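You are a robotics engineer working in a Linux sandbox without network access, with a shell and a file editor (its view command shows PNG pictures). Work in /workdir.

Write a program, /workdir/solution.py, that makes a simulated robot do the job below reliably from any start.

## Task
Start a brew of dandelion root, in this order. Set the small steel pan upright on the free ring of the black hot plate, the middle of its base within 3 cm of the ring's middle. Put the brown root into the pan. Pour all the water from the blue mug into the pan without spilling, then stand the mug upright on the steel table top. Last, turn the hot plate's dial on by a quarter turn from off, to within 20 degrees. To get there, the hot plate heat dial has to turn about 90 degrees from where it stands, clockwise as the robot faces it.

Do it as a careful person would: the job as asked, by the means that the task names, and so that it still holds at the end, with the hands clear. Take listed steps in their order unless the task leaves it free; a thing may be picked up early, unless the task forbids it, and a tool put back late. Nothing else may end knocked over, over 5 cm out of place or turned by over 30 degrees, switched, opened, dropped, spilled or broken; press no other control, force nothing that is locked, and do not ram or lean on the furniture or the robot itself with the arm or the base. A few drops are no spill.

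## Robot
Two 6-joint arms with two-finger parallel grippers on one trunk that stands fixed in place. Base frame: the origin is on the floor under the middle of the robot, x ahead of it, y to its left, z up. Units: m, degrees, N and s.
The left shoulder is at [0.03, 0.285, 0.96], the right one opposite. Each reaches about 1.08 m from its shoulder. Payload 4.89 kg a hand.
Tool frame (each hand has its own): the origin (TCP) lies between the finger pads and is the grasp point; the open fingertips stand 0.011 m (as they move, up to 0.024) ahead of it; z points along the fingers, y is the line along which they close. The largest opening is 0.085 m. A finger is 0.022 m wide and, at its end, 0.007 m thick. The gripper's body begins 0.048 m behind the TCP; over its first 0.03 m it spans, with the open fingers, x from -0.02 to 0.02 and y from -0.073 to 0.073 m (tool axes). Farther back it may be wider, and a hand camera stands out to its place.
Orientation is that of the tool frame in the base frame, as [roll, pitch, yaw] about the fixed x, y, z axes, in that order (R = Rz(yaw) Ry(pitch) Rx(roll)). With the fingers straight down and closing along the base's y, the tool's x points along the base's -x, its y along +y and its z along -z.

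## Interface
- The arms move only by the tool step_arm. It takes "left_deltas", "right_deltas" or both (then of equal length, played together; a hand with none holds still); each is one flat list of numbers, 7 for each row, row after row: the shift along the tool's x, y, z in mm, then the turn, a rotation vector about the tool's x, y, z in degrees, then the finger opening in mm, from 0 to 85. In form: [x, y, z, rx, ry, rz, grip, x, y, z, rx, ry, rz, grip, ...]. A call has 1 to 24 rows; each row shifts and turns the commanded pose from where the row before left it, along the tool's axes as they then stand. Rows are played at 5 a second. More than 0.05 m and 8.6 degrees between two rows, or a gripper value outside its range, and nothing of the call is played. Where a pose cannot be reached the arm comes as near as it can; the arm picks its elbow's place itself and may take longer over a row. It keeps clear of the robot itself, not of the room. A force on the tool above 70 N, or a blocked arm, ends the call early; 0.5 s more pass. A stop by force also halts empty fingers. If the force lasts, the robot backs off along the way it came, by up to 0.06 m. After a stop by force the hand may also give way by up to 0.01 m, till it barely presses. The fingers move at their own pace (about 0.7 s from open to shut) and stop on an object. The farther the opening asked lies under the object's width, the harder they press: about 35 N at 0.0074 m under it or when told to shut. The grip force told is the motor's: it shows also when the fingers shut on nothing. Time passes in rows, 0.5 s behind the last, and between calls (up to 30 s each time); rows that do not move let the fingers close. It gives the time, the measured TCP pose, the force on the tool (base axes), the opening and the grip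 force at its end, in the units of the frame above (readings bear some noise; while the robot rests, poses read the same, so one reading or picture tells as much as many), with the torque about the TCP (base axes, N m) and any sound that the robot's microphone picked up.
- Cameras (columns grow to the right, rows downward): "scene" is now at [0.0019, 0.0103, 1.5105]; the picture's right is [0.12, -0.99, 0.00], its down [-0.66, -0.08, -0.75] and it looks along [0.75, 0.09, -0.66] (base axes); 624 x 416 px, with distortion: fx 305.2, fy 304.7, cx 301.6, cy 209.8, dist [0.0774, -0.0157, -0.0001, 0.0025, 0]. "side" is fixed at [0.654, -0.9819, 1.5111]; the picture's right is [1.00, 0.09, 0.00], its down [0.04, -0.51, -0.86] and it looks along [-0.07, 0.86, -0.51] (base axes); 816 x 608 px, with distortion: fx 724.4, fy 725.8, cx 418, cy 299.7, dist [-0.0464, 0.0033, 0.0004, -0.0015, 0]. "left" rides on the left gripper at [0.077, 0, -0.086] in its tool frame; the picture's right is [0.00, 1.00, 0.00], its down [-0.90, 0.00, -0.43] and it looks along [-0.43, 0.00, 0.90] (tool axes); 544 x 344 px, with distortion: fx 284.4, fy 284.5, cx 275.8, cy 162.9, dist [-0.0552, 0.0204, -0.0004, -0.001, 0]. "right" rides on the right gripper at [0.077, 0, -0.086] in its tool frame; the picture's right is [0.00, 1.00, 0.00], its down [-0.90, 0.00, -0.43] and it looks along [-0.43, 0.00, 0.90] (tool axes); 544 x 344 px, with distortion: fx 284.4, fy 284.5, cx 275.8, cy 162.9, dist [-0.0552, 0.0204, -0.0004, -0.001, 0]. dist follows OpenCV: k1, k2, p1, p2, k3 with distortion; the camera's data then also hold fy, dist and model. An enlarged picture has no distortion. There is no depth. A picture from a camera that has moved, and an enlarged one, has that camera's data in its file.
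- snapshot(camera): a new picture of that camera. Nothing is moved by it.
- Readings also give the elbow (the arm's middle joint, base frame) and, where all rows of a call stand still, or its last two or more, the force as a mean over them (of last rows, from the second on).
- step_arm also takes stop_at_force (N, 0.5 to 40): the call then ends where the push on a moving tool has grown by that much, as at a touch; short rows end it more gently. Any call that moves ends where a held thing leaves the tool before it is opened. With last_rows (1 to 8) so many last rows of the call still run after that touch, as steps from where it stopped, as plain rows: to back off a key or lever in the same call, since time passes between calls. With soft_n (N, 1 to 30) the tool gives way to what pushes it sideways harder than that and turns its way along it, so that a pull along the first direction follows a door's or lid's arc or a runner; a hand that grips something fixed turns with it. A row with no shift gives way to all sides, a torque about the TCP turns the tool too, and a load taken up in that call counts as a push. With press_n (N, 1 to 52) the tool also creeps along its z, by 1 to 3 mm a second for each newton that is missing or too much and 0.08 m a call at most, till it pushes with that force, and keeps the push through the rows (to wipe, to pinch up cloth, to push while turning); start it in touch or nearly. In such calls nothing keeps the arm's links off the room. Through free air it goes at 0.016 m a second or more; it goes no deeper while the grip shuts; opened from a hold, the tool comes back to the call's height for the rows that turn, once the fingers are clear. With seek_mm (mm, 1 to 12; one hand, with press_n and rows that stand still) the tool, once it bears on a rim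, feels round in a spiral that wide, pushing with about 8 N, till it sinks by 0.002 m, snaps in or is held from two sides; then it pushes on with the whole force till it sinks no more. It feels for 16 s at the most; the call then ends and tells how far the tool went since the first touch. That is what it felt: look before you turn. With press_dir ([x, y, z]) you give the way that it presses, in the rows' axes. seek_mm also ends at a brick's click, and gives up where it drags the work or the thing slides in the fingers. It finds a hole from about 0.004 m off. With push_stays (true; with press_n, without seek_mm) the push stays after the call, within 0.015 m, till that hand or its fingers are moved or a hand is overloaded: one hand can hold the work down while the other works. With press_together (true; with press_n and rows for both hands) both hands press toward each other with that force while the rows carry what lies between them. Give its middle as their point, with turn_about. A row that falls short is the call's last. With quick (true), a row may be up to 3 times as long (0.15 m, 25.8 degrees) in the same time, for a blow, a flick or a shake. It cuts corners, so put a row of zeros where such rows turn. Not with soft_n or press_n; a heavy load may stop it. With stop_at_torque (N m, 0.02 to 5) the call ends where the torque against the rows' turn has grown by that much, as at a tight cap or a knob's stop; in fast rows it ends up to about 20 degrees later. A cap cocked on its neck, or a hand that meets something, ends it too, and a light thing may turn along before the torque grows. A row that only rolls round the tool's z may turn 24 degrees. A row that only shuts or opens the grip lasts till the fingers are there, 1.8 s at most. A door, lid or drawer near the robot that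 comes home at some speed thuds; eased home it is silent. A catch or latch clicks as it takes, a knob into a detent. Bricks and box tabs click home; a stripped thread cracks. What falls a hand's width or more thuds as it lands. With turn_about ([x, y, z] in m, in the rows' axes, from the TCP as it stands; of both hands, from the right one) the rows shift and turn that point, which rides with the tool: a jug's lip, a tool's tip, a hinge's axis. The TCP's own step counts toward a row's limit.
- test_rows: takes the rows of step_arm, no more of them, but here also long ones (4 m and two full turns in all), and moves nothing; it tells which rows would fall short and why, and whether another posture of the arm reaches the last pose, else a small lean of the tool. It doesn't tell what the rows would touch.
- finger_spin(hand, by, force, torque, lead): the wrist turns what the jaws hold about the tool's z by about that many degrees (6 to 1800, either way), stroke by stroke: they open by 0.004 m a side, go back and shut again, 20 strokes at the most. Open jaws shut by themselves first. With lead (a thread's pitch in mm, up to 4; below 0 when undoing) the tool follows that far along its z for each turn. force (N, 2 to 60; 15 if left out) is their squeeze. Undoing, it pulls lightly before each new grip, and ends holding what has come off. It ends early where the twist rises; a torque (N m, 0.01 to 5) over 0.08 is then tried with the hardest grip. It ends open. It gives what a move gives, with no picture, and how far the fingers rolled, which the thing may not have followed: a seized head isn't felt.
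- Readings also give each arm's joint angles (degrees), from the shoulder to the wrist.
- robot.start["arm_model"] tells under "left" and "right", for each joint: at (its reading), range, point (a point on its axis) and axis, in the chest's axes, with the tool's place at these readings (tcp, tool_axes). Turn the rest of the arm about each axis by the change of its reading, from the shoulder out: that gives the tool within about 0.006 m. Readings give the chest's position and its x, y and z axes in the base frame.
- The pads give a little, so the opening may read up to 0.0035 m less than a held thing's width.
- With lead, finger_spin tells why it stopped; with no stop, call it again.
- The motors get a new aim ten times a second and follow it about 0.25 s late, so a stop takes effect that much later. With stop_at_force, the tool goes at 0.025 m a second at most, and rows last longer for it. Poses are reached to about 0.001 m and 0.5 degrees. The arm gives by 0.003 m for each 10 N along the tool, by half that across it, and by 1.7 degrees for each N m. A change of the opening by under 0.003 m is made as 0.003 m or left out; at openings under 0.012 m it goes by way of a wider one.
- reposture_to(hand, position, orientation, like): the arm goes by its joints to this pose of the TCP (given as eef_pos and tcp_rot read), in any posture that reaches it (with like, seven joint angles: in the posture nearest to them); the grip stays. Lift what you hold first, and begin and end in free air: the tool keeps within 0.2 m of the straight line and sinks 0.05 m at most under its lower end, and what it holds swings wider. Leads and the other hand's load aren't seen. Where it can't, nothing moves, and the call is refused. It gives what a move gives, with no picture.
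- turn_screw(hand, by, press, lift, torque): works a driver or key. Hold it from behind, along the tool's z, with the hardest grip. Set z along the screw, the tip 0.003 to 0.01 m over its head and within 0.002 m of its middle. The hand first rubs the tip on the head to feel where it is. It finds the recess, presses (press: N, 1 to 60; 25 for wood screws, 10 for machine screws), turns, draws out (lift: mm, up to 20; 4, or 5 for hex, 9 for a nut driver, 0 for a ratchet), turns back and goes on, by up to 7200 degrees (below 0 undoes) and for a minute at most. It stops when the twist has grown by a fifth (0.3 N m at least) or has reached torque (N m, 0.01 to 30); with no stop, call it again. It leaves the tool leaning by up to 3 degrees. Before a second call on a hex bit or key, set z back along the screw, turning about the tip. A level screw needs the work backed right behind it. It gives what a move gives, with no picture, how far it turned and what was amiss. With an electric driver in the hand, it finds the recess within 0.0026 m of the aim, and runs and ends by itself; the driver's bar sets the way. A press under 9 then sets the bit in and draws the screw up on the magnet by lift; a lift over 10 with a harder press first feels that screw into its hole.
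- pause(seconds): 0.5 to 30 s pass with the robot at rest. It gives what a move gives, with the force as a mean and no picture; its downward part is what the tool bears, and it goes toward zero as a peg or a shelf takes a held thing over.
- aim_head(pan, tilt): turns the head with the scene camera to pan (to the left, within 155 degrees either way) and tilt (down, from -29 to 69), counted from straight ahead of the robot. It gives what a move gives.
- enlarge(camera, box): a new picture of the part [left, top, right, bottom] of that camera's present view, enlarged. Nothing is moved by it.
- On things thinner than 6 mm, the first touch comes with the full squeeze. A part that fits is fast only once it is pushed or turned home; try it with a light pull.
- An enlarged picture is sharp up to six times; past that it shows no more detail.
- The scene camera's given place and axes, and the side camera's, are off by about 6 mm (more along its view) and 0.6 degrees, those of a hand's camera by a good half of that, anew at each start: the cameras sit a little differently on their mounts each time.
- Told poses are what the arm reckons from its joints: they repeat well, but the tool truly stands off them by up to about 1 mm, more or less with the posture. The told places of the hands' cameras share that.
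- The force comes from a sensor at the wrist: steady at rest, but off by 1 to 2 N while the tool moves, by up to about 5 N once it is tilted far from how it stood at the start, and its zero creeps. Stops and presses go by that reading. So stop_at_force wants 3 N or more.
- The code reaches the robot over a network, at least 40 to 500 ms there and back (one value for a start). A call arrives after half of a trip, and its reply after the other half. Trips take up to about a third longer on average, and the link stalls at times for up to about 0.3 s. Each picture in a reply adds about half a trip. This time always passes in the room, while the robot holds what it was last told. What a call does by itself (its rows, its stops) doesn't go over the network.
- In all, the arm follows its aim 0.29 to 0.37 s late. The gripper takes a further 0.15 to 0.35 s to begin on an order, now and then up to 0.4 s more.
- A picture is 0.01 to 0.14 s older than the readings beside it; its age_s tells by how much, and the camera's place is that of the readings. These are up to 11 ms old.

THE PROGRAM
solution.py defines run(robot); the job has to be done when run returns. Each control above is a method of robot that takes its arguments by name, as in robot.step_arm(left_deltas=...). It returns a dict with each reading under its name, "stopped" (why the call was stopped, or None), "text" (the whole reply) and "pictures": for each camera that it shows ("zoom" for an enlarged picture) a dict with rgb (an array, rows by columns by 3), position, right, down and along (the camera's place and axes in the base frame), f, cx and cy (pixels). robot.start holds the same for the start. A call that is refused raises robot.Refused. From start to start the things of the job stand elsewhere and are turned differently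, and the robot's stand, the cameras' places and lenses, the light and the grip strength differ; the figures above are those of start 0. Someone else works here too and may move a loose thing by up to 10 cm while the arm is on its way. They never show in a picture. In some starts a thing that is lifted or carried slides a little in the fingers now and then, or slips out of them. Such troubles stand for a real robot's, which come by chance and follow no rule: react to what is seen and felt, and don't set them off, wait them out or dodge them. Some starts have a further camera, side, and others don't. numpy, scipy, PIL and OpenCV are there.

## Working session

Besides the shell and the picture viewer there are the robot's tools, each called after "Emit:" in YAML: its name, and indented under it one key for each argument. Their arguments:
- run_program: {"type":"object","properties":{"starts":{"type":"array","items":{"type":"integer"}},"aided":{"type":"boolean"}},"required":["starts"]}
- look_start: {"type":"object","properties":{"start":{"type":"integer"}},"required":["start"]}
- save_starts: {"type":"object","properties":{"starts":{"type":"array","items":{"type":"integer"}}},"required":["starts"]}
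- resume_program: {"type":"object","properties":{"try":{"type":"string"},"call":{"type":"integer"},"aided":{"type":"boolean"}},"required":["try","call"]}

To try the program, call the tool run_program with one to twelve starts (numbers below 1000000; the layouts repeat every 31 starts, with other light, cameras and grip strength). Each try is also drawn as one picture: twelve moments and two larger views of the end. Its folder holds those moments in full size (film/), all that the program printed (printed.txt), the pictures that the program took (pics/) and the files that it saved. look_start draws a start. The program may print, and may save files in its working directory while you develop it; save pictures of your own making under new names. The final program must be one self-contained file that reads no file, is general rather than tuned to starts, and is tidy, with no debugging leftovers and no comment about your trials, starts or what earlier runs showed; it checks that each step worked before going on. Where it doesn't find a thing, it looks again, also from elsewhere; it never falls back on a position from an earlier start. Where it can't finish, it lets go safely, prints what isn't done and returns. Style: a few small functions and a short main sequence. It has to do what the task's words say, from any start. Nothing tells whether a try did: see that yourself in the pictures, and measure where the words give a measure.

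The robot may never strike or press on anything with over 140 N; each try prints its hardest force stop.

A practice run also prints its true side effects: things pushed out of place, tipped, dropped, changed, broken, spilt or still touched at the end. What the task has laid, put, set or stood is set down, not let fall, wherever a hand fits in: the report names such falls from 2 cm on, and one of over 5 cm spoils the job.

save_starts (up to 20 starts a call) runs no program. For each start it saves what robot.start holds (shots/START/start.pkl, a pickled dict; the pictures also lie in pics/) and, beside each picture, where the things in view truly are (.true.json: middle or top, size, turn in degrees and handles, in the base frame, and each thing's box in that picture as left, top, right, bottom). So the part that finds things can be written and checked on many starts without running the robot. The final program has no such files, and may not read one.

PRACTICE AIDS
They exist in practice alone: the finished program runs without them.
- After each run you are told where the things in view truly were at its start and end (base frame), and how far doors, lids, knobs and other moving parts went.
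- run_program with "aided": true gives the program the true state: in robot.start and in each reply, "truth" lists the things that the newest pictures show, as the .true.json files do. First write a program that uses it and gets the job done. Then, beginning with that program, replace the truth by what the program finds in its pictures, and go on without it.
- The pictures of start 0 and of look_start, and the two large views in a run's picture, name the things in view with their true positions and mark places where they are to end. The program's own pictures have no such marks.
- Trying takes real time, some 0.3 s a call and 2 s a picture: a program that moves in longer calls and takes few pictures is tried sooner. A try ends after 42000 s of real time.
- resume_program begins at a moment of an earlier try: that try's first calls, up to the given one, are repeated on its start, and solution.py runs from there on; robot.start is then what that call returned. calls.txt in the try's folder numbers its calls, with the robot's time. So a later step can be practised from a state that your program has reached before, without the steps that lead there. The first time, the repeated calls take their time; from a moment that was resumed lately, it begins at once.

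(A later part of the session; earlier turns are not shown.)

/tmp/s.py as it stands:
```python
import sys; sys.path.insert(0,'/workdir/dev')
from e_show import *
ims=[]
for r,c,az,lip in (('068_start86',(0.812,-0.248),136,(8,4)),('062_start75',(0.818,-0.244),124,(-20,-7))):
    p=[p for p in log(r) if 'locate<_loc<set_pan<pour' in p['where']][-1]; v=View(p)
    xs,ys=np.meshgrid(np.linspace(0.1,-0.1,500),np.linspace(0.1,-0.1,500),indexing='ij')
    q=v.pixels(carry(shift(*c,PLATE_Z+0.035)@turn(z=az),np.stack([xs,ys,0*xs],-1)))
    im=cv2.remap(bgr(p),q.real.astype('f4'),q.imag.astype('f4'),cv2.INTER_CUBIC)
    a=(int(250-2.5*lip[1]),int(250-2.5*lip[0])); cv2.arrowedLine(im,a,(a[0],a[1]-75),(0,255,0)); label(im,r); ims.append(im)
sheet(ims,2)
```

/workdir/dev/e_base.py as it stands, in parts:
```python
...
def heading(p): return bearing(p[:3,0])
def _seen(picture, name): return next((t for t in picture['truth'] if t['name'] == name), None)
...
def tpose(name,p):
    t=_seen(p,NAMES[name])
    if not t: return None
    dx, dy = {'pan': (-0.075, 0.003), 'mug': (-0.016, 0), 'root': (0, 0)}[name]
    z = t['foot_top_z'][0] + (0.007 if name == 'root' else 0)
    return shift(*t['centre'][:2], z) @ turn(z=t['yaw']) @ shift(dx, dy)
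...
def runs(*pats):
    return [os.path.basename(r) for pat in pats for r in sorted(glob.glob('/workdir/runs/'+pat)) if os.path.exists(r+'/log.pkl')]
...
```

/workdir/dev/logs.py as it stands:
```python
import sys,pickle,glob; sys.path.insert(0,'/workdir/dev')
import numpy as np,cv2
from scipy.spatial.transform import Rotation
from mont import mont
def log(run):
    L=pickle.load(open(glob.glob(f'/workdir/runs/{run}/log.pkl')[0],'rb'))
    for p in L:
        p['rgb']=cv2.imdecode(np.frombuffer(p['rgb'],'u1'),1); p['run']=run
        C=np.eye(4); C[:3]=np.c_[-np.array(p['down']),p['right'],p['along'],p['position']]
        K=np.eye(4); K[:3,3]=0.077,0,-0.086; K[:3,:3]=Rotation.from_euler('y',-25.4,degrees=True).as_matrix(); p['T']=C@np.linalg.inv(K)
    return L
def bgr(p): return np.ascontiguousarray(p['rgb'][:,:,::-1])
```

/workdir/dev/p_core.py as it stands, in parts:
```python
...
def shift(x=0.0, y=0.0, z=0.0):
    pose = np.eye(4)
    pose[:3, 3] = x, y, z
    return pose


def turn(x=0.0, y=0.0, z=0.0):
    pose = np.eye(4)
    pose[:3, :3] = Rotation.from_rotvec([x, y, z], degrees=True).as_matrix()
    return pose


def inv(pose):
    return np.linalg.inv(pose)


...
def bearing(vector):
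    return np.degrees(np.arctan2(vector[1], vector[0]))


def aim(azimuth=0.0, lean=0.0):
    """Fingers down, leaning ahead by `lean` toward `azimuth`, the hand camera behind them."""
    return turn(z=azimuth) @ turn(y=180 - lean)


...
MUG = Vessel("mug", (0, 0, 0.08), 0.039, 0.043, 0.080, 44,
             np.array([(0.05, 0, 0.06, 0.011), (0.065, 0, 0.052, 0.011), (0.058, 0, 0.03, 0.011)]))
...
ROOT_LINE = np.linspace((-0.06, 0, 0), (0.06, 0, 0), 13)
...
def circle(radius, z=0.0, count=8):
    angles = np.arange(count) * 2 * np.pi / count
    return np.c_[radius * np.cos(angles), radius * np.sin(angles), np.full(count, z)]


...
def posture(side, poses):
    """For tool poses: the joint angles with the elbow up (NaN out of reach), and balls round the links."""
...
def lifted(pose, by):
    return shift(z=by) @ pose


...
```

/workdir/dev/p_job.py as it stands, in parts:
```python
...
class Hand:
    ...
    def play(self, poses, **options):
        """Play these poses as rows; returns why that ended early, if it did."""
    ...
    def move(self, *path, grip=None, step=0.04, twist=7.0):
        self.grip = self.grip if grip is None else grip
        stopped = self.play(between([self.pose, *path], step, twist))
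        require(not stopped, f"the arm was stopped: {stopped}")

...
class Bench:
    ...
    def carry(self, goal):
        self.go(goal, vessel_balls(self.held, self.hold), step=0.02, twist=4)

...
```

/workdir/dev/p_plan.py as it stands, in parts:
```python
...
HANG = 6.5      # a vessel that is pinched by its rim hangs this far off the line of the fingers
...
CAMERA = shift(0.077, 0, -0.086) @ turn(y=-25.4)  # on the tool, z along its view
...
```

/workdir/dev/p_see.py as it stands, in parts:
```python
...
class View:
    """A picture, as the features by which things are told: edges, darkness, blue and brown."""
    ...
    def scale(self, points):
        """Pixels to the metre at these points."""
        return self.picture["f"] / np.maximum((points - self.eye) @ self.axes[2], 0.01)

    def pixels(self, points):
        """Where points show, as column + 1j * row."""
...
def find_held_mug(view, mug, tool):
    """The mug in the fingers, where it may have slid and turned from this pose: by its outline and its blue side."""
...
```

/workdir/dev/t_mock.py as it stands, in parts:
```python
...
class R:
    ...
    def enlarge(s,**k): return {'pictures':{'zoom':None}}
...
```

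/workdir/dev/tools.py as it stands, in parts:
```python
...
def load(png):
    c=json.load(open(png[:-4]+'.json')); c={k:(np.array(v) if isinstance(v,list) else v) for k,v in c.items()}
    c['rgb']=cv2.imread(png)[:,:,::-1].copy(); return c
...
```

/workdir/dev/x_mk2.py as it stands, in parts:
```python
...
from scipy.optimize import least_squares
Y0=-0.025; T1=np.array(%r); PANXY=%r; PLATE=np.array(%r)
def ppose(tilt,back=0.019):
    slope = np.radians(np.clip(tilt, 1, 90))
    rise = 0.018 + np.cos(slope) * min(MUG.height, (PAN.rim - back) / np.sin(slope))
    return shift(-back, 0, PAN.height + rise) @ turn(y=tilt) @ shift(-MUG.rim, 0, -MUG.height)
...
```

View /workdir/runs/095_start110/look.png

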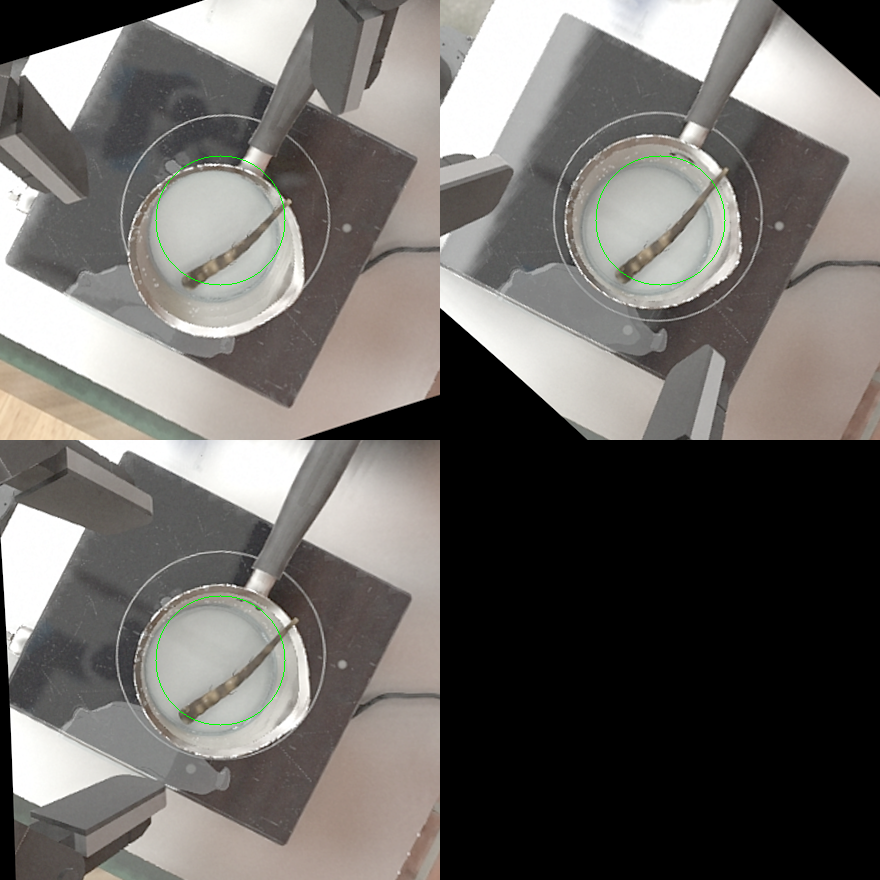

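```bash
cd /workdir && cat > dev/e_lip2.py <<'E'
from e_show import *
from e_base import _seen
import pickle
cache='/workdir/dev/lip.pkl'; C=pickle.load(open(cache,'rb')) if os.path.exists(cache) else {}
for r in runs(*sys.argv[1:]):
 if r not in C:
  L=log(r)
  for p in L:
    t=_seen(p,'enamel mug')
    if 'check_mug<pour_water' in p['where'] and t and t['tilt']>80:
        pan=rt=None
        for q in L:
            if q['call']<p['call'] and _seen(q,'dandelion root'): rt=_seen(q,'dandelion root')
            if q['call']<p['call'] and _seen(q,'milk pan'): pan=tpose('pan',q)
        v=View(p,p['width']); best=None
        for wall in (1,-1):
          for lean in (28,38,48):
            spot=shift(0.00008*lean,wall*MUG.wall,0.058+0.00022*lean)@turn(x=-wall*HANG)@aim(0,lean)@shift(z=-0.005); E=p['T']@inv(spot)
            if np.linalg.norm(carry(E,(0,0,.04))-t['centre'])<(best[0] if best else 9): best=np.linalg.norm(carry(E,(0,0,.04))-t['centre']),E
        P=find_held_mug(v,best[1],p['T'])
        if P is None: continue
        rim=carry(P,circle(0.043,0.08,360)); lip=rim[rim[:,2].argmin()]; d=P[:3,2]*(1,1,0); d/=np.linalg.norm(d); F=shift(*pan[:3,3])@turn(z=bearing(d))
        R=inv(F)@shift(*rt['centre'])@turn(z=rt['yaw'])
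        C[r]=(bearing(d),carry(inv(F),lip),R,rt['tilt'],heading(inv(F)@pan))
        break
 if r in C:
  az,lip,R,tilt,ph=C[r]; line=carry(R,ROOT_LINE*0.84)[:,:2]; line=np.linspace(line[0],line[-1],60)
  cl=[np.linalg.norm(line-(lip[:2]+(dx,0)),axis=1).min()*1000 for dx in (-0.04,-0.02,0,0.02,0.04,0.06)]
  print(r[:3],r[9:],'lip %d %d'%tuple(lip[:2]*1000),'root %d %d h%d'%(*R[:2,3]*1000,heading(R)),'ph%d'%ph,'cl',*['%d'%c for c in cl])
pickle.dump(C,open(cache,'wb'))
E
python dev/e_lip2.py '062*' '068*' '079*' '094*'
```

```text
062 66 lip -10 0 root 0 14 h-25 ph121 cl 35 26 17 8 0 8
062 67 lip 13 7 root -1 3 h-160 ph136 cl 12 6 0 7 14 30
062 68 lip -10 0 root 6 2 h147 ph-30 cl 32 21 10 0 11 22
062 69 lip -10 -4 root -11 -6 h-39 ph-10 cl 23 11 1 14 27 40
062 70 lip -16 -2 root 0 -9 h149 ph-33 cl 23 13 3 6 17 27
062 71 lip -18 -8 root 6 5 h142 ph114 cl 50 38 26 13 1 10
062 72 lip -9 -1 root 4 -4 h101 ph-21 cl 52 32 13 6 25 45
062 73 lip -18 -5 root -1 11 h-22 ph125 cl 37 29 22 14 7 0
062 74 lip -9 0 root -7 16 h1 ph-30 cl 13 14 15 15 16 18
062 75 lip -17 0 root -3 8 h-24 ph121 cl 30 21 13 5 2 11
062 76 lip -7 5 root -1 -3 h98 ph-81 cl 44 24 4 14 34 54
062 77 lip -20 10 root 15 0 h-147 ph-175 cl 49 38 27 17 6 3
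068 78 lip -10 0 root -7 4 h0 ph120 cl 4 4 4 4 4 7
068 79 lip -9 0 root -7 -7 h106 ph-42 cl 39 19 0 18 37 56
068 80 lip -12 -2 root -4 -10 h139 ph110 cl 24 11 0 13 26 39
068 81 lip -15 8 root 0 -3 h54 ph-5 cl 52 36 20 3 12 28
068 82 lip -11 -8 root 3 1 h-176 ph-27 cl 8 7 8 10 11 12
068 83 lip -14 -1 root 2 -2 h49 ph-13 cl 43 28 13 1 17 32
068 84 lip -13 -2 root 9 6 h152 ph-27 cl 37 28 18 9 0 9
068 85 lip -8 -2 root -2 -7 h7 ph129 cl 11 8 6 3 0 4
068 86 lip 2 2 root -8 -8 h-15 ph105 cl 2 8 13 19 24 33
068 87 lip -8 -2 root -4 0 h9 ph-171 cl 4 1 2 5 9 13
068 88 lip -11 0 root 5 0 h154 ph121 cl 25 16 7 1 9 18
068 89 lip -18 -13 root -5 2 h6 ph156 cl 10 11 14 16 19 21
079 100 lip -23 -26 root -1 12 h-40 ph-7 cl 69 56 43 30 17 6
079 101 lip -16 -26 root 10 5 h151 ph-28 cl 60 50 40 31 21 11
079 90 lip -21 -25 root 9 7 h147 ph119 cl 66 55 44 33 22 11
079 91 lip -35 -18 root -4 7 h-138 ph-82 cl 34 15 1 11 25 38
079 92 lip -16 -24 root -1 10 h-14 ph108 cl 47 42 37 33 28 23
079 93 lip -21 -26 root 6 1 h161 ph-20 cl 47 40 34 28 22 15
079 94 lip -22 -25 root -2 7 h0 ph121 cl 33 32 32 32 32 32
079 95 lip -23 20 root -5 2 h-14 ph-168 cl 10 8 13 18 23 27
079 96 lip -17 -23 root -6 5 h-6 ph-155 cl 34 32 30 27 25 23
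079 97 lip -19 -25 root -3 6 h1 ph124 cl 31 30 31 31 32 32
079 98 lip -24 -27 root -1 10 h-174 ph124 cl 35 33 35 37 39 41
079 99 lip -19 25 root 4 0 h154 ph120 cl 18 5 13 22 30 39
094 102 lip -14 16 root -7 -14 h-36 ph118 cl 6 9 21 32 44 56
094 103 lip -20 17 root -14 -21 h125 ph-33 cl 16 1 17 34 50 66
094 104 lip -23 17 root -14 -22 h-6 ph115 cl 33 36 38 41 43 45
094 105 lip -18 -20 root -5 23 h179 ph-169 cl 44 44 44 44 43 43
094 106 lip -24 21 root -22 -14 h-23 ph-20 cl 16 23 32 40 48 56
094 107 lip -25 26 root -5 -22 h7 ph170 cl 56 53 51 48 46 43
094 108 lip -16 22 root -24 -20 h-27 ph-48 cl 23 32 41 50 60 69
094 109 lip -23 -24 root 0 26 h165 ph-18 cl 64 59 54 49 45 40
094 110 lip -18 19 root -5 -18 h133 ph-25 cl 18 1 16 30 45 60
094 111 lip -13 16 root -2 -19 h174 ph114 cl 31 32 34 36 38 40
094 90 lip -15 -28 root -9 16 h9 ph-10 cl 36 39 42 46 49 52
094 98 lip -22 15 root -3 -15 h174 ph114 cl 27 27 29 31 33 35
```

```bash
cd /workdir && cat > solution.py <<'E'
def run(robot):
    robot.pause(seconds=1.0)
E
sed -n 60,72p runs/094_start110/calls.txt
```

```text
60 112.8 s step_arm
61 117.5 s step_arm
62 118.9 s aim_head
63 119.0 s enlarge
64 119.3 s snapshot
65 121.2 s step_arm
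66 124.8 s step_arm
67 130.5 s step_arm
68 133.6 s pause
69 133.7 s snapshot
70 139.7 s step_arm
71 142.1 s step_arm
72 147.7 s step_arm
```

Emit:
resume_program:
  try: "094_start110"
  call: 66

```text
start 110: the program ran to its end; ended at 126 s after 1 calls; force stops 0; side effects: mug is still touched; picture: runs/096_start110/film.png
truly, at the start (base frame, m): milk pan middle [0.907, 0.086, 0.949], turned 180.0 degrees; hot plate top [0.865, -0.2, 0.965], turned -90.0 degrees; dandelion root middle [0.599, -0.06, 0.908], turned -85.0 degrees; enamel mug middle [0.648, 0.373, 0.94], turned 8.0 degrees; cooking table top top [0.874, 0.15, 0.9], turned -90.0 degrees; hot plate heat dial middle [0.669, -0.28, 0.937], turned to 210.0 degrees (shut 210.0, open 0.0)
truly, at the end (base frame, m): milk pan middle [0.862, -0.143, 1.014], turned 91.0 degrees; hot plate top [0.865, -0.2, 0.965], turned -90.0 degrees; dandelion root middle [0.879, -0.215, 1.012], turned -110.0 degrees; pan top [0.86, -0.218, 0.97], turned 91.0 degrees; enamel mug middle [0.883, -0.28, 1.108], turned 43.0 degrees; cooking table top top [0.874, 0.15, 0.9], turned -90.0 degrees; hot plate heat dial middle [0.669, -0.28, 0.937], turned to 210.0 degrees (shut 210.0, open 0.0); hot plate middle [0.845, -0.2, 0.932], turned -90.0 degrees; hot plate plug middle [1.188, -0.12, 1.12], turned -90.0 degrees; hot plate cord middle [1.131, -0.136, 0.952]; kettle lid middle [0.881, -0.705, 1.125], turned to -0.0 degrees (shut 0.0, open 82.0)
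truly, parts that move: hot plate heat dial turns from 210 (shut) to 0 (open) degrees: 210 at the start, 210 to 210 on the way, 210 at the end; mini oven temperature dial turns from 0 (shut) to 270 (open) degrees: -0 at the start, -0 to -0 on the way, -0 at the end; mini oven timer dial turns from 0 (shut) to 270 (open) degrees: -0 at the start, -0 to -0 on the way, -0 at the end; mini oven door turns from 0 (shut) to 88 (open) degrees: -0 at the start, -0 to -0 on the way, -0 at the end; kettle lid turns from 0 (shut) to 82 (open) degrees: -0 at the start, -0 to -0 on the way, -0 at the end
```

```bash
cd /workdir && ls runs/096_start110/film runs/095_start110/film runs/093_start90/film; python -c "
from PIL import Image; import glob
print(Image.open(sorted(glob.glob('runs/095_start110/film/*'))[0]).size)"; cat runs/093_start90/calls.txt | tail -12
```

```text
runs/093_start90/film:
00_150s.png
01_150s.png
02_161s.png
03_161s.png
04_161s.png
05_175s.png
06_175s.png
07_178s.png
08_178s.png
09_178s.png
10_179s.png
11_179s.png

runs/095_start110/film:
00_0s.png
01_15s.png
02_27s.png
03_42s.png
04_54s.png
05_67s.png
06_87s.png
07_104s.png
08_119s.png
09_140s.png
10_157s.png
11_177s.png

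runs/096_start110/film:
00_0s.png
01_15s.png
02_20s.png
03_36s.png
04_49s.png
05_62s.png
06_67s.png
07_82s.png
08_98s.png
09_113s.png
10_119s.png
11_126s.png
(640, 400)
67 154.0 s step_arm
68 157.3 s step_arm
69 160.6 s step_arm
70 162.2 s pause
71 163.7 s step_arm
72 165.4 s pause
73 167.3 s step_arm
74 168.9 s pause
75 174.6 s step_arm
76 177.5 s step_arm
77 177.8 s snapshot
78 178.3 s enlarge
```

```bash
cd /workdir && sed -i 's/^Y0=-0.025; T1/Y0=%r; T1/; s/%(last\[.T.\].tolist(),/%(float(os.environ.get("Y0",-0.025)),last["T"].tolist(),/' dev/x_mk2.py && grep -n "Y0" dev/x_mk2.py && cat > dev/x_w.sh <<'E'
# usage: Y0=.. sh dev/x_w.sh RUN daz back y "T1,T2.."  : watch with the left hand
python dev/x_mk2.py $1 "G=F@turn(z=$2)@shift(y=$4); P=lambda t: G@ppose(t,$3)@H
L=Hand(robot,'left'); cam=shift(*carry(F,(-0.02,0.02,0.04)))@aim(-30,42)@shift(z=-0.3)
L.move(lifted(cam@inv(CAMERA),0.05),cam@inv(CAMERA))
hand.move(lifted(P(0),0.03),step=0.02,twist=4)
hand.move(*[P(t) for t in (0,15,30)],step=0.015,twist=3)
ims=[]; t0=30
for T in ($5,):
    hand.play([P(t) for t in np.linspace(t0,T,1+int(round((T-t0)/3.54)))[1:]]); t0=T
    for k in range(2):
        im=robot.enlarge(camera='left',box=[170,70,380,250])['pictures']['zoom']['rgb'][:,:,::-1]; ims.append(cv2.resize(im,(420,360),interpolation=cv2.INTER_AREA))
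ims+=[ims[0]*0]*(6-len(ims))
cv2.imwrite('look.png',np.vstack([np.hstack(ims[:3]),np.hstack(ims[3:6])]))"
E
Y0=0.02 sh dev/x_w.sh 094_start110 0 0.019 0.02 "62,76,115"; python - <<'E'
import sys; sys.path.insert(0,'/workdir/dev')
from e_base import *
cam=shift(0.86,-0.218,1.0)@aim(-30,42)@shift(z=-0.3); print((cam@inv(CAMERA))[:3,3], posture('left',(cam@inv(CAMERA))[None])[0])
E
```

```text
9:Y0=%r; T1=np.array(%r); PANXY=%r; PLATE=np.array(%r)
20:    F=frame(s.x); F=F@shift(y=carry(inv(F),PANXY+[0])[1]+Y0); H=inv(F@OLD0)@hand.pose; print(inv(H)[:3,3],H[:3,3])
24:'''%(float(os.environ.get("Y0",-0.025)),last["T"].tolist(),[t['top'][:2] for p in L for t in p['truth'] if t['name']=='pan'][-1],T.tolist())
resume at call 65
[ 0.77133706 -0.16681043  1.16252571] [[31.26064901         nan         nan         nan 90.36012607  1.20812432]]
```

```bash
cd /workdir && python - <<'E'
import sys; sys.path.insert(0,'/workdir/dev')
from e_base import *
for az in (-40,-55,-70):
  for ln,d in ((42,0.45),(48,0.42),(50,0.5)):
    cam=shift(0.86,-0.218,1.0)@aim(az,ln)@shift(z=-d); P=cam@inv(CAMERA); print(az,ln,d,P[:3,3].round(2), posture('left',P[None])[0].round())
E
```

```text
-40 42 0.45 [ 0.7  -0.09  1.27] [[ 28.  nan  nan  nan  87. -12.]]
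-40 48 0.42 [ 0.7  -0.08  1.23] [[ 27.  34.  40.  96.  85. -12.]]
-40 50 0.5 [ 0.65 -0.04  1.28] [[ 26.  22.  53.  99.  84. -13.]]
-55 42 0.45 [ 0.74 -0.05  1.27] [[ 23.  nan  nan  nan  81. -31.]]
-55 48 0.42 [ 0.74 -0.05  1.23] [[ 22.  38.  33.  90.  78. -31.]]
-55 50 0.5 [0.7  0.01 1.28] [[ 18.  26.  46.  92.  75. -35.]]
-70 42 0.45 [ 0.79 -0.03  1.27] [[ 19.  nan  nan  nan  77. -50.]]
-70 48 0.42 [ 0.79 -0.02  1.23] [[ 17.  nan  nan  nan  72. -51.]]
-70 50 0.5 [0.77 0.04 1.28] [[ 12.  40.  22.  75.  69. -55.]]
```

```bash
cd /workdir && sed -i 's/@aim(-30,42)@shift(z=-0.3)/@aim(-55,48)@shift(z=-0.43)/; s/box=\[170,70,380,250\]/box=[196,85,356,222]/' dev/x_w.sh && Y0=0.02 sh dev/x_w.sh 094_start110 0 0.019 0.02 "62,76,115"
```

```text
resume at call 65
```

Emit:
resume_program:
  try: "094_start110"
  call: 65

```text
start 110: the program crashed; ended at 127 s after 1 calls; force stops 0; side effects: mug is still touched; picture: runs/097_start110/film.png
truly, at the start (base frame, m): milk pan middle [0.907, 0.086, 0.949], turned 180.0 degrees; hot plate top [0.865, -0.2, 0.965], turned -90.0 degrees; dandelion root middle [0.599, -0.06, 0.908], turned -85.0 degrees; enamel mug middle [0.648, 0.373, 0.94], turned 8.0 degrees; cooking table top top [0.874, 0.15, 0.9], turned -90.0 degrees; hot plate heat dial middle [0.669, -0.28, 0.937], turned to 210.0 degrees (shut 210.0, open 0.0)
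truly, at the end (base frame, m): milk pan middle [0.862, -0.143, 1.014], turned 91.0 degrees; hot plate top [0.865, -0.2, 0.965], turned -90.0 degrees; dandelion root middle [0.879, -0.215, 1.012], turned -110.0 degrees; pan top [0.86, -0.218, 0.97], turned 91.0 degrees; enamel mug middle [0.877, -0.269, 1.126], turned 42.0 degrees; cooking table top top [0.874, 0.15, 0.9], turned -90.0 degrees; hot plate heat dial middle [0.669, -0.28, 0.937], turned to 210.0 degrees (shut 210.0, open 0.0); hot plate middle [0.845, -0.2, 0.932], turned -90.0 degrees; hot plate plug middle [1.188, -0.12, 1.12], turned -90.0 degrees; hot plate cord middle [1.131, -0.136, 0.952]; mini oven temperature dial middle [0.733, 0.268, 1.092], turned to -0.0 degrees (shut 0.0, open 270.0); kettle lid middle [0.881, -0.705, 1.125], turned to -0.0 degrees (shut 0.0, open 82.0); kettle base plug middle [1.188, -0.62, 1.12], turned -90.0 degrees; kettle base cord middle [1.111, -0.637, 0.953]; mini oven timer dial middle [0.733, 0.268, 0.994], turned to -0.0 degrees (shut 0.0, open 270.0)
truly, parts that move: hot plate heat dial turns from 210 (shut) to 0 (open) degrees: 210 at the start, 210 to 210 on the way, 210 at the end; mini oven temperature dial turns from 0 (shut) to 270 (open) degrees: -0 at the start, -0 to -0 on the way, -0 at the end; mini oven timer dial turns from 0 (shut) to 270 (open) degrees: -0 at the start, -0 to -0 on the way, -0 at the end; mini oven door turns from 0 (shut) to 88 (open) degrees: -0 at the start, -0 to -0 on the way, -0 at the end; kettle lid turns from 0 (shut) to 82 (open) degrees: -0 at the start, -0 to -0 on the way, -0 at the end
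[0.04823649 0.02358675 0.06033893] [-0.03570874 -0.00584525  0.07221218]
Traceback (most recent call last):
  File "solution.py", line 1137, in run
    L.move(lifted(cam@inv(CAMERA),0.05),cam@inv(CAMERA))
    ~~~~~~^^^^^^^^^^^^^^^^^^^^^^^^^^^^^^^^^^^^^^^^^^^^^^
  File "solution.py", line 771, in move
    require(not stopped, f"the arm was stopped: {stopped}")
    ~~~~~~~^^^^^^^^^^^^^^^^^^^^^^^^^^^^^^^^^^^^^^^^^^^^^^^^
  File "solution.py", line 741, in require
    raise Trouble(otherwise)
<run_path>.Trouble: the arm was stopped: it fell short
```

```bash
cd /workdir && sed -i 's/^L.move(lifted(cam@inv(CAMERA),0.05),cam@inv(CAMERA))/L.play(between([L.pose,shift(-0.1,0.1,0)@cam@inv(CAMERA),cam@inv(CAMERA)]))/' dev/x_w.sh && Y0=0.02 sh dev/x_w.sh 094_start110 0 0.019 0.02 "62,76,115"
```

```text
resume at call 65
```

Emit:
resume_program:
  try: "094_start110"
  call: 65

```text
start 110: the program ran to its end; ended at 140 s after 12 calls; force stops 0; side effects: mug tipped; spilled 10 ml or g; mug is still touched; something was spilt; picture: runs/098_start110/film.png
truly, at the start (base frame, m): milk pan middle [0.907, 0.086, 0.949], turned 180.0 degrees; hot plate top [0.865, -0.2, 0.965], turned -90.0 degrees; dandelion root middle [0.599, -0.06, 0.908], turned -85.0 degrees; enamel mug middle [0.648, 0.373, 0.94], turned 8.0 degrees; cooking table top top [0.874, 0.15, 0.9], turned -90.0 degrees; hot plate heat dial middle [0.669, -0.28, 0.937], turned to 210.0 degrees (shut 210.0, open 0.0)
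truly, at the end (base frame, m): milk pan middle [0.862, -0.143, 1.014], turned 91.0 degrees; dandelion root middle [0.879, -0.215, 1.012], turned -110.0 degrees; pan top [0.86, -0.218, 0.97], turned 91.0 degrees; enamel mug middle [0.87, -0.256, 1.103], turned 29.0 degrees; cooking table top top [0.874, 0.15, 0.9], turned -90.0 degrees; hot plate heat dial middle [0.669, -0.28, 0.937], turned to 210.0 degrees (shut 210.0, open 0.0); hot plate middle [0.845, -0.2, 0.932], turned -90.0 degrees; hot plate cord middle [1.131, -0.136, 0.952]; hot plate plug middle [1.188, -0.12, 1.12], turned -90.0 degrees; mini oven temperature dial middle [0.733, 0.268, 1.092], turned to -0.0 degrees (shut 0.0, open 270.0); mini oven timer dial middle [0.733, 0.268, 0.994], turned to -0.0 degrees (shut 0.0, open 270.0)
truly, parts that move: hot plate heat dial turns from 210 (shut) to 0 (open) degrees: 210 at the start, 210 to 210 on the way, 210 at the end; kettle lid turns from 0 (shut) to 82 (open) degrees: -0 at the start, -0 to -0 on the way, -0 at the end; mini oven temperature dial turns from 0 (shut) to 270 (open) degrees: -0 at the start, -0 to -0 on the way, -0 at the end; mini oven timer dial turns from 0 (shut) to 270 (open) degrees: -0 at the start, -0 to -0 on the way, -0 at the end
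[0.04823649 0.02358675 0.06033893] [-0.03570874 -0.00584525  0.07221218]
```

View /workdir/runs/098_start110/look.png

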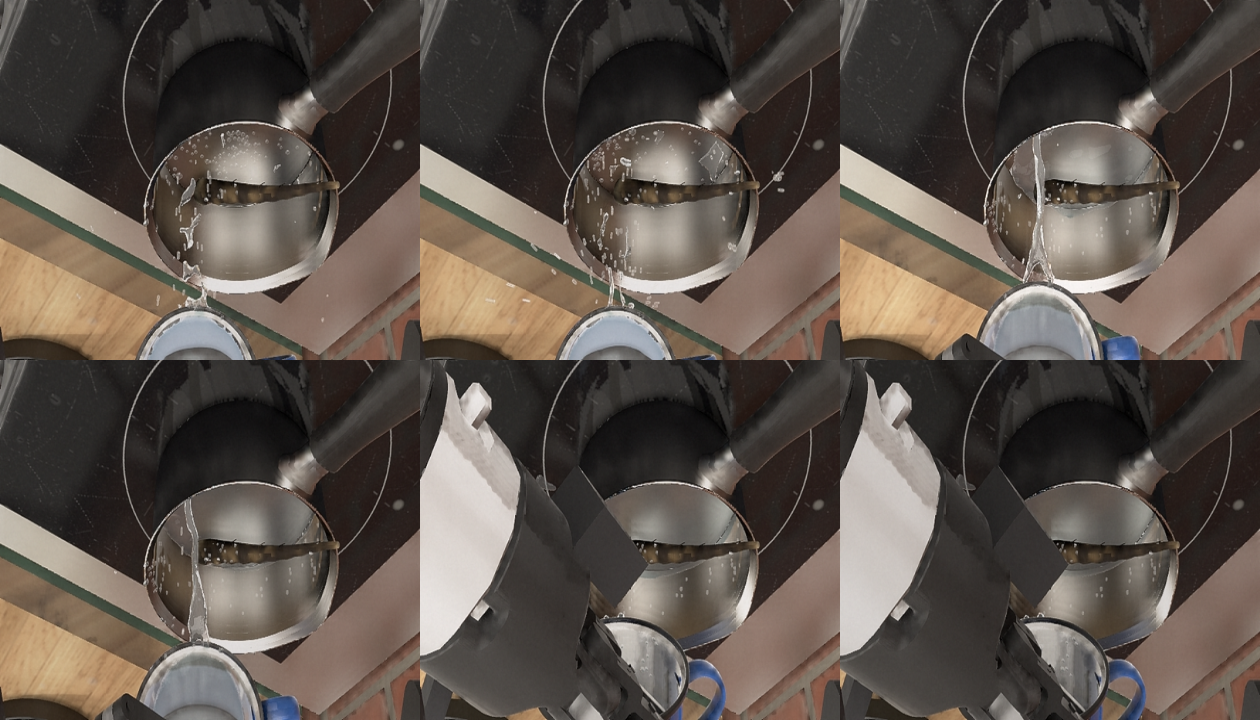

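```bash
cd /workdir && ls runs/094_start110/pics | head -5; ls runs/094_start103/pics | head -5; ls runs/079_start90/pics | head -5
```

```text
000_left.json
000_left.png
000_right.json
000_right.png
000_scene.json
000_left.json
000_left.png
000_right.json
000_right.png
000_scene.json
000_left.json
000_left.png
000_right.json
000_right.png
000_scene.json
```

```bash
cd /workdir && ls runs/094_start110/pics | grep -c side; ls runs/094_start103/pics | grep -c side; ls runs/079_start90/pics | grep -c side
cat > dev/x_v.sh <<'E'
# usage: Y0=.. sh dev/x_v.sh RUN daz back y "T1,T2.." cam : watch with a fixed camera
python dev/x_mk2.py $1 "G=F@turn(z=$2)@shift(y=$4); P=lambda t: G@ppose(t,$3)@H
hand.move(lifted(P(0),0.03),step=0.02,twist=4)
hand.move(*[P(t) for t in (0,15,30)],step=0.015,twist=3)
sv=View(robot.snapshot(camera='$6')['pictures']['$6']); q=carry(F,(-0.03,0,0.06)); c=sv.pixels(q); h=0.14*sv.scale(q)
ims=[]; t0=30
for T,n in ($5,):
    hand.play([P(t) for t in np.linspace(t0,T,1+max(1,int(round(abs(T-t0)/3.54))))[1:]]); t0=T
    for k in range(n):
        im=robot.enlarge(camera='$6',box=[int(c.real-h),int(c.imag-h*6/7),int(c.real+h),int(c.imag+h*6/7)])['pictures']['zoom']['rgb'][:,:,::-1]; ims.append((255*(cv2.resize(im,(420,360),interpolation=cv2.INTER_AREA)/255.)**0.7).astype('u1'))
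ims+=[ims[0]*0]*(6-len(ims))
cv2.imwrite('look.png',np.vstack([np.hstack(ims[:3]),np.hstack(ims[3:6])]))"
E
```

```text
2
2
2
```

```bash
cd /workdir && Y0=0.02 sh dev/x_v.sh 094_start110 0 0.019 0.02 "(58,2),(65,2),(72,2)" side
```

```text
resume at call 65
```

Emit:
resume_program:
  try: "094_start110"
  call: 65

```text
start 110: the program ran to its end; ended at 132 s after 12 calls; force stops 0; side effects: mug tipped; spilled 7 ml or g; mug is still touched; something was spilt; picture: runs/099_start110/film.png
truly, at the start (base frame, m): milk pan middle [0.907, 0.086, 0.949], turned 180.0 degrees; hot plate top [0.865, -0.2, 0.965], turned -90.0 degrees; dandelion root middle [0.599, -0.06, 0.908], turned -85.0 degrees; enamel mug middle [0.648, 0.373, 0.94], turned 8.0 degrees; cooking table top top [0.874, 0.15, 0.9], turned -90.0 degrees; hot plate heat dial middle [0.669, -0.28, 0.937], turned to 210.0 degrees (shut 210.0, open 0.0)
truly, at the end (base frame, m): milk pan middle [0.862, -0.143, 1.014], turned 91.0 degrees; dandelion root middle [0.882, -0.215, 1.006], turned -105.0 degrees; pan top [0.86, -0.218, 0.97], turned 91.0 degrees; enamel mug middle [0.884, -0.281, 1.093], turned 38.0 degrees; cooking table top top [0.874, 0.15, 0.9], turned -90.0 degrees; hot plate heat dial middle [0.669, -0.28, 0.937], turned to 210.0 degrees (shut 210.0, open 0.0); hot plate middle [0.845, -0.2, 0.932], turned -90.0 degrees; hot plate plug middle [1.188, -0.12, 1.12], turned -90.0 degrees; hot plate cord middle [1.131, -0.136, 0.952]; kettle lid middle [0.881, -0.705, 1.125], turned to -0.0 degrees (shut 0.0, open 82.0)
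truly, parts that move: hot plate heat dial turns from 210 (shut) to 0 (open) degrees: 210 at the start, 210 to 210 on the way, 210 at the end; kettle lid turns from 0 (shut) to 82 (open) degrees: -0 at the start, -0 to -0 on the way, -0 at the end
[0.04823649 0.02358675 0.06033893] [-0.03570874 -0.00584525  0.07221218]
```

View /workdir/runs/099_start110/look.png

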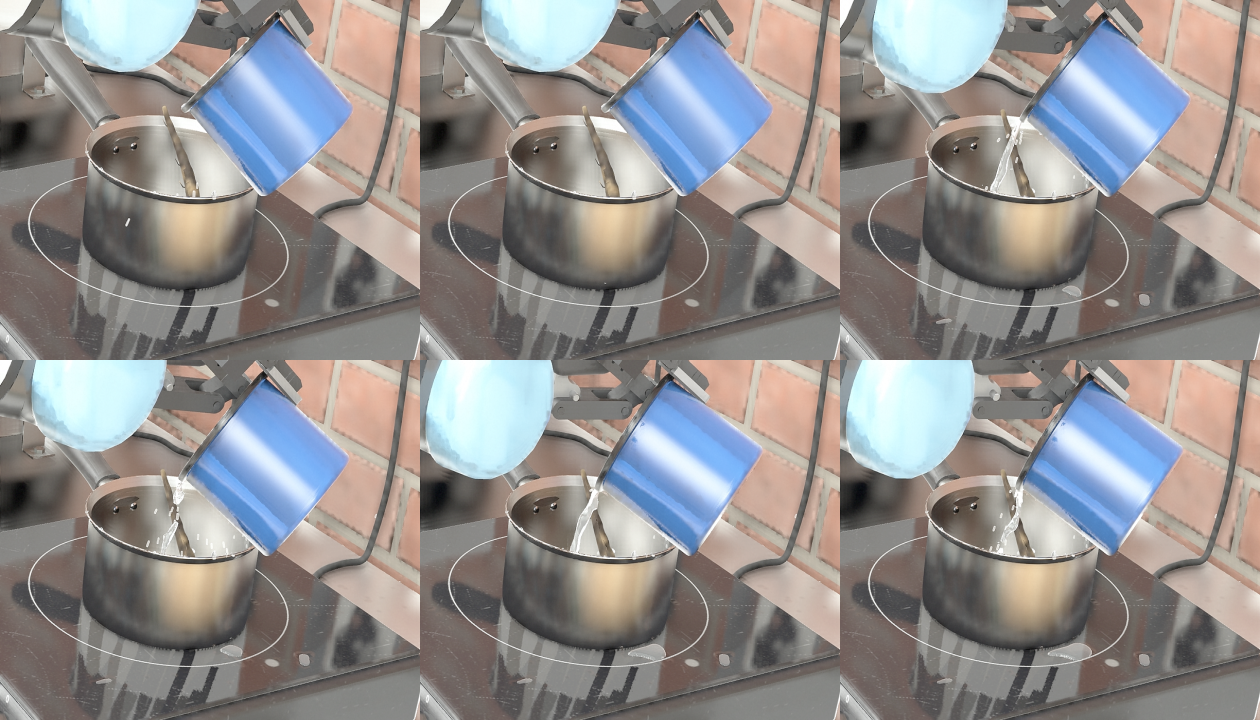

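```bash
cd /workdir && Y0=0.02 sh dev/x_v.sh 094_start110 0 0.019 0.02 "(83,3),(115,3)" side
```

```text
resume at call 65
```

Emit:
resume_program:
  try: "094_start110"
  call: 65

```text
start 110: the program ran to its end; ended at 134 s after 11 calls; force stops 0; side effects: mug tipped; mug is still touched; picture: runs/100_start110/film.png
truly, at the start (base frame, m): milk pan middle [0.907, 0.086, 0.949], turned 180.0 degrees; hot plate top [0.865, -0.2, 0.965], turned -90.0 degrees; dandelion root middle [0.599, -0.06, 0.908], turned -85.0 degrees; enamel mug middle [0.648, 0.373, 0.94], turned 8.0 degrees; cooking table top top [0.874, 0.15, 0.9], turned -90.0 degrees; hot plate heat dial middle [0.669, -0.28, 0.937], turned to 210.0 degrees (shut 210.0, open 0.0)
truly, at the end (base frame, m): milk pan middle [0.862, -0.143, 1.014], turned 91.0 degrees; dandelion root middle [0.879, -0.215, 1.012], turned -110.0 degrees; pan top [0.86, -0.218, 0.97], turned 91.0 degrees; enamel mug middle [0.869, -0.256, 1.102], turned 29.0 degrees; cooking table top top [0.874, 0.15, 0.9], turned -90.0 degrees; hot plate heat dial middle [0.669, -0.28, 0.937], turned to 210.0 degrees (shut 210.0, open 0.0); hot plate middle [0.845, -0.2, 0.932], turned -90.0 degrees; hot plate cord middle [1.131, -0.136, 0.952]; hot plate plug middle [1.188, -0.12, 1.12], turned -90.0 degrees
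truly, parts that move: hot plate heat dial turns from 210 (shut) to 0 (open) degrees: 210 at the start, 210 to 210 on the way, 210 at the end; kettle lid turns from 0 (shut) to 82 (open) degrees: -0 at the start, -0 to -0 on the way, -0 at the end
[0.04823649 0.02358675 0.06033893] [-0.03570874 -0.00584525  0.07221218]
```

View /workdir/runs/100_start110/look.png

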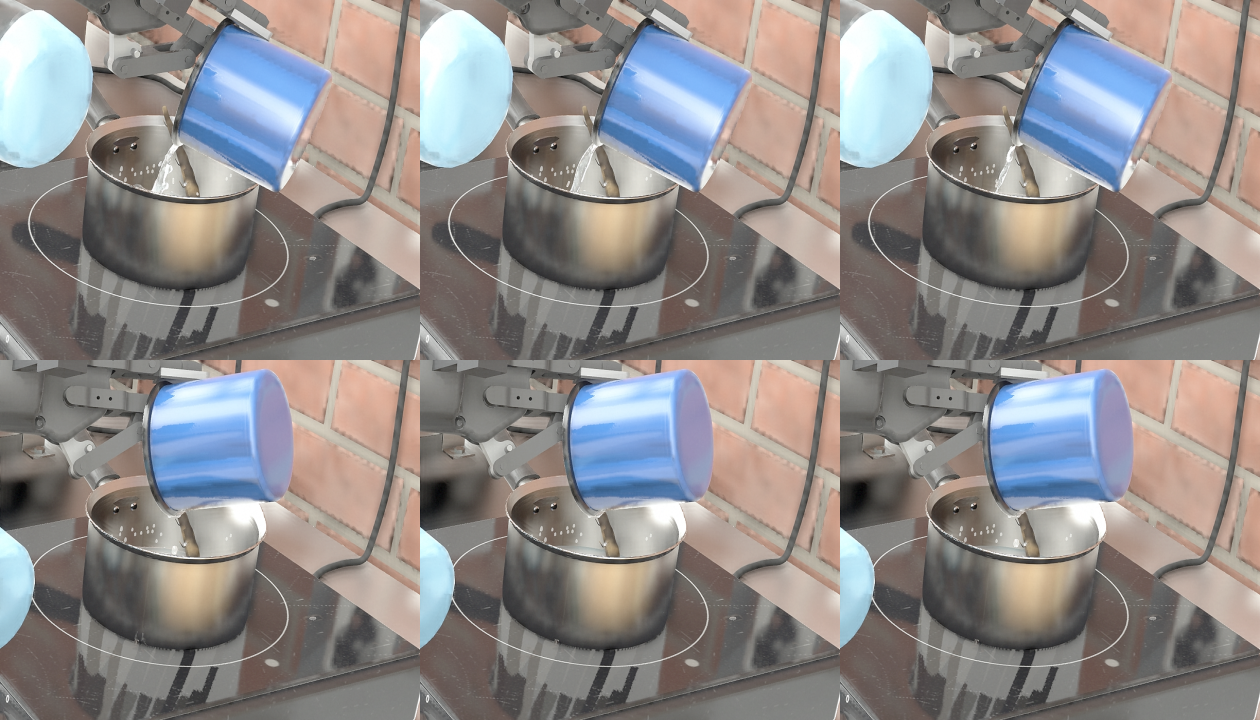

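```bash
cd /workdir && Y0=0.02 sh dev/x_v.sh 094_start110 0 0.019 0.02 "(115,3),(60,1),(0,2)" side
```

```text
resume at call 65
```

Emit:
resume_program:
  try: "094_start110"
  call: 65

```text
start 110: the program ran to its end; ended at 141 s after 12 calls; force stops 0; side effects: spilled 18 ml or g; mug is still touched; something was spilt; picture: runs/101_start110/film.png
truly, at the start (base frame, m): milk pan middle [0.907, 0.086, 0.949], turned 180.0 degrees; hot plate top [0.865, -0.2, 0.965], turned -90.0 degrees; dandelion root middle [0.599, -0.06, 0.908], turned -85.0 degrees; enamel mug middle [0.648, 0.373, 0.94], turned 8.0 degrees; cooking table top top [0.874, 0.15, 0.9], turned -90.0 degrees; hot plate heat dial middle [0.669, -0.28, 0.937], turned to 210.0 degrees (shut 210.0, open 0.0)
truly, at the end (base frame, m): milk pan middle [0.862, -0.143, 1.014], turned 91.0 degrees; dandelion root middle [0.879, -0.215, 1.012], turned -110.0 degrees; enamel mug middle [0.881, -0.271, 1.097], turned 38.0 degrees; cooking table top top [0.874, 0.15, 0.9], turned -90.0 degrees; hot plate heat dial middle [0.669, -0.28, 0.937], turned to 210.0 degrees (shut 210.0, open 0.0); hot plate middle [0.845, -0.2, 0.932], turned -90.0 degrees; hot plate plug middle [1.188, -0.12, 1.12], turned -90.0 degrees; hot plate cord middle [1.131, -0.136, 0.952]; kettle lid middle [0.881, -0.705, 1.125], turned to -0.0 degrees (shut 0.0, open 82.0); kettle base cord middle [1.111, -0.637, 0.953]; kettle middle [0.88, -0.733, 1.024], turned -90.0 degrees; kettle base middle [0.88, -0.702, 0.921], turned -90.0 degrees
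truly, parts that move: hot plate heat dial turns from 210 (shut) to 0 (open) degrees: 210 at the start, 210 to 210 on the way, 210 at the end; kettle lid turns from 0 (shut) to 82 (open) degrees: -0 at the start, -0 to -0 on the way, -0 at the end
[0.04823649 0.02358675 0.06033893] [-0.03570874 -0.00584525  0.07221218]
```

View /workdir/runs/101_start110/look.png

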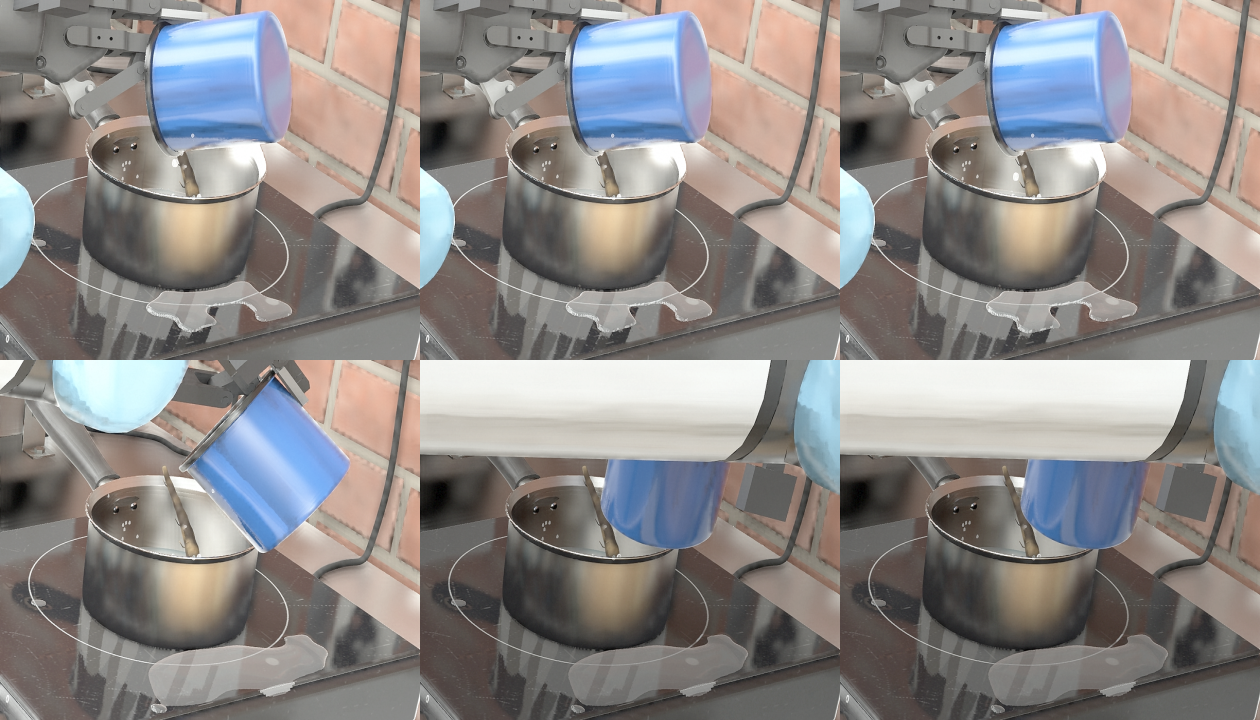

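```bash
cd /workdir && Y0=0.02 sh dev/x_v.sh 094_start110 0 0.019 0.02 "(90.2,4),(115,2)" side
```

```text
resume at call 65
```

Emit:
resume_program:
  try: "094_start110"
  call: 65

```text
start 110: the program ran to its end; ended at 134 s after 11 calls; force stops 0; side effects: mug tipped; spilled 16 ml or g; mug is still touched; something was spilt; picture: runs/102_start110/film.png
truly, at the start (base frame, m): milk pan middle [0.907, 0.086, 0.949], turned 180.0 degrees; hot plate top [0.865, -0.2, 0.965], turned -90.0 degrees; dandelion root middle [0.599, -0.06, 0.908], turned -85.0 degrees; enamel mug middle [0.648, 0.373, 0.94], turned 8.0 degrees; cooking table top top [0.874, 0.15, 0.9], turned -90.0 degrees; hot plate heat dial middle [0.669, -0.28, 0.937], turned to 210.0 degrees (shut 210.0, open 0.0)
truly, at the end (base frame, m): milk pan middle [0.862, -0.143, 1.014], turned 91.0 degrees; dandelion root middle [0.879, -0.215, 1.012], turned -110.0 degrees; pan top [0.86, -0.218, 0.97], turned 91.0 degrees; enamel mug middle [0.869, -0.255, 1.102], turned 29.0 degrees; cooking table top top [0.874, 0.15, 0.9], turned -90.0 degrees; hot plate heat dial middle [0.669, -0.28, 0.937], turned to 210.0 degrees (shut 210.0, open 0.0); hot plate middle [0.845, -0.2, 0.932], turned -90.0 degrees; hot plate cord middle [1.131, -0.136, 0.952]; hot plate plug middle [1.188, -0.12, 1.12], turned -90.0 degrees
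truly, parts that move: hot plate heat dial turns from 210 (shut) to 0 (open) degrees: 210 at the start, 210 to 210 on the way, 210 at the end; kettle lid turns from 0 (shut) to 82 (open) degrees: -0 at the start, -0 to -0 on the way, -0 at the end
[0.04823649 0.02358675 0.06033893] [-0.03570874 -0.00584525  0.07221218]
```

View /workdir/runs/102_start110/look.png

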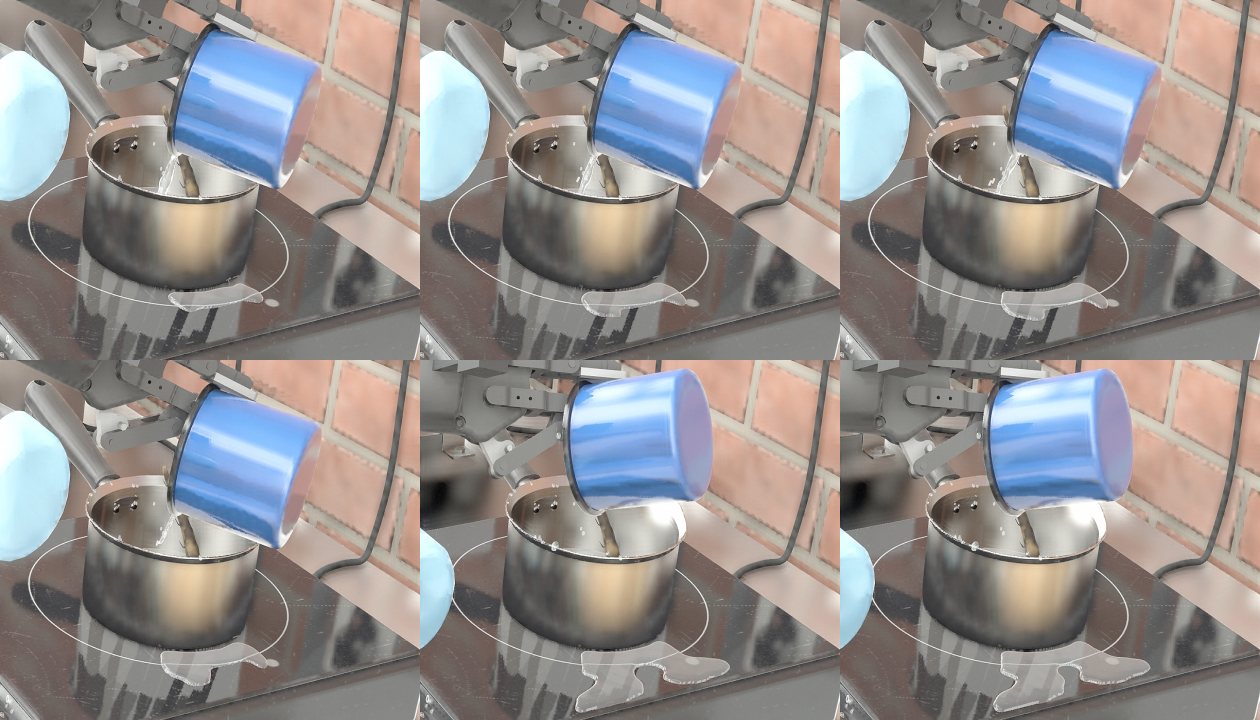

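```bash
cd /workdir && Y0=0.02 sh dev/x_v.sh 094_start110 0 0.019 0.02 "(69,5),(115,1)" side
```

```text
resume at call 65
```

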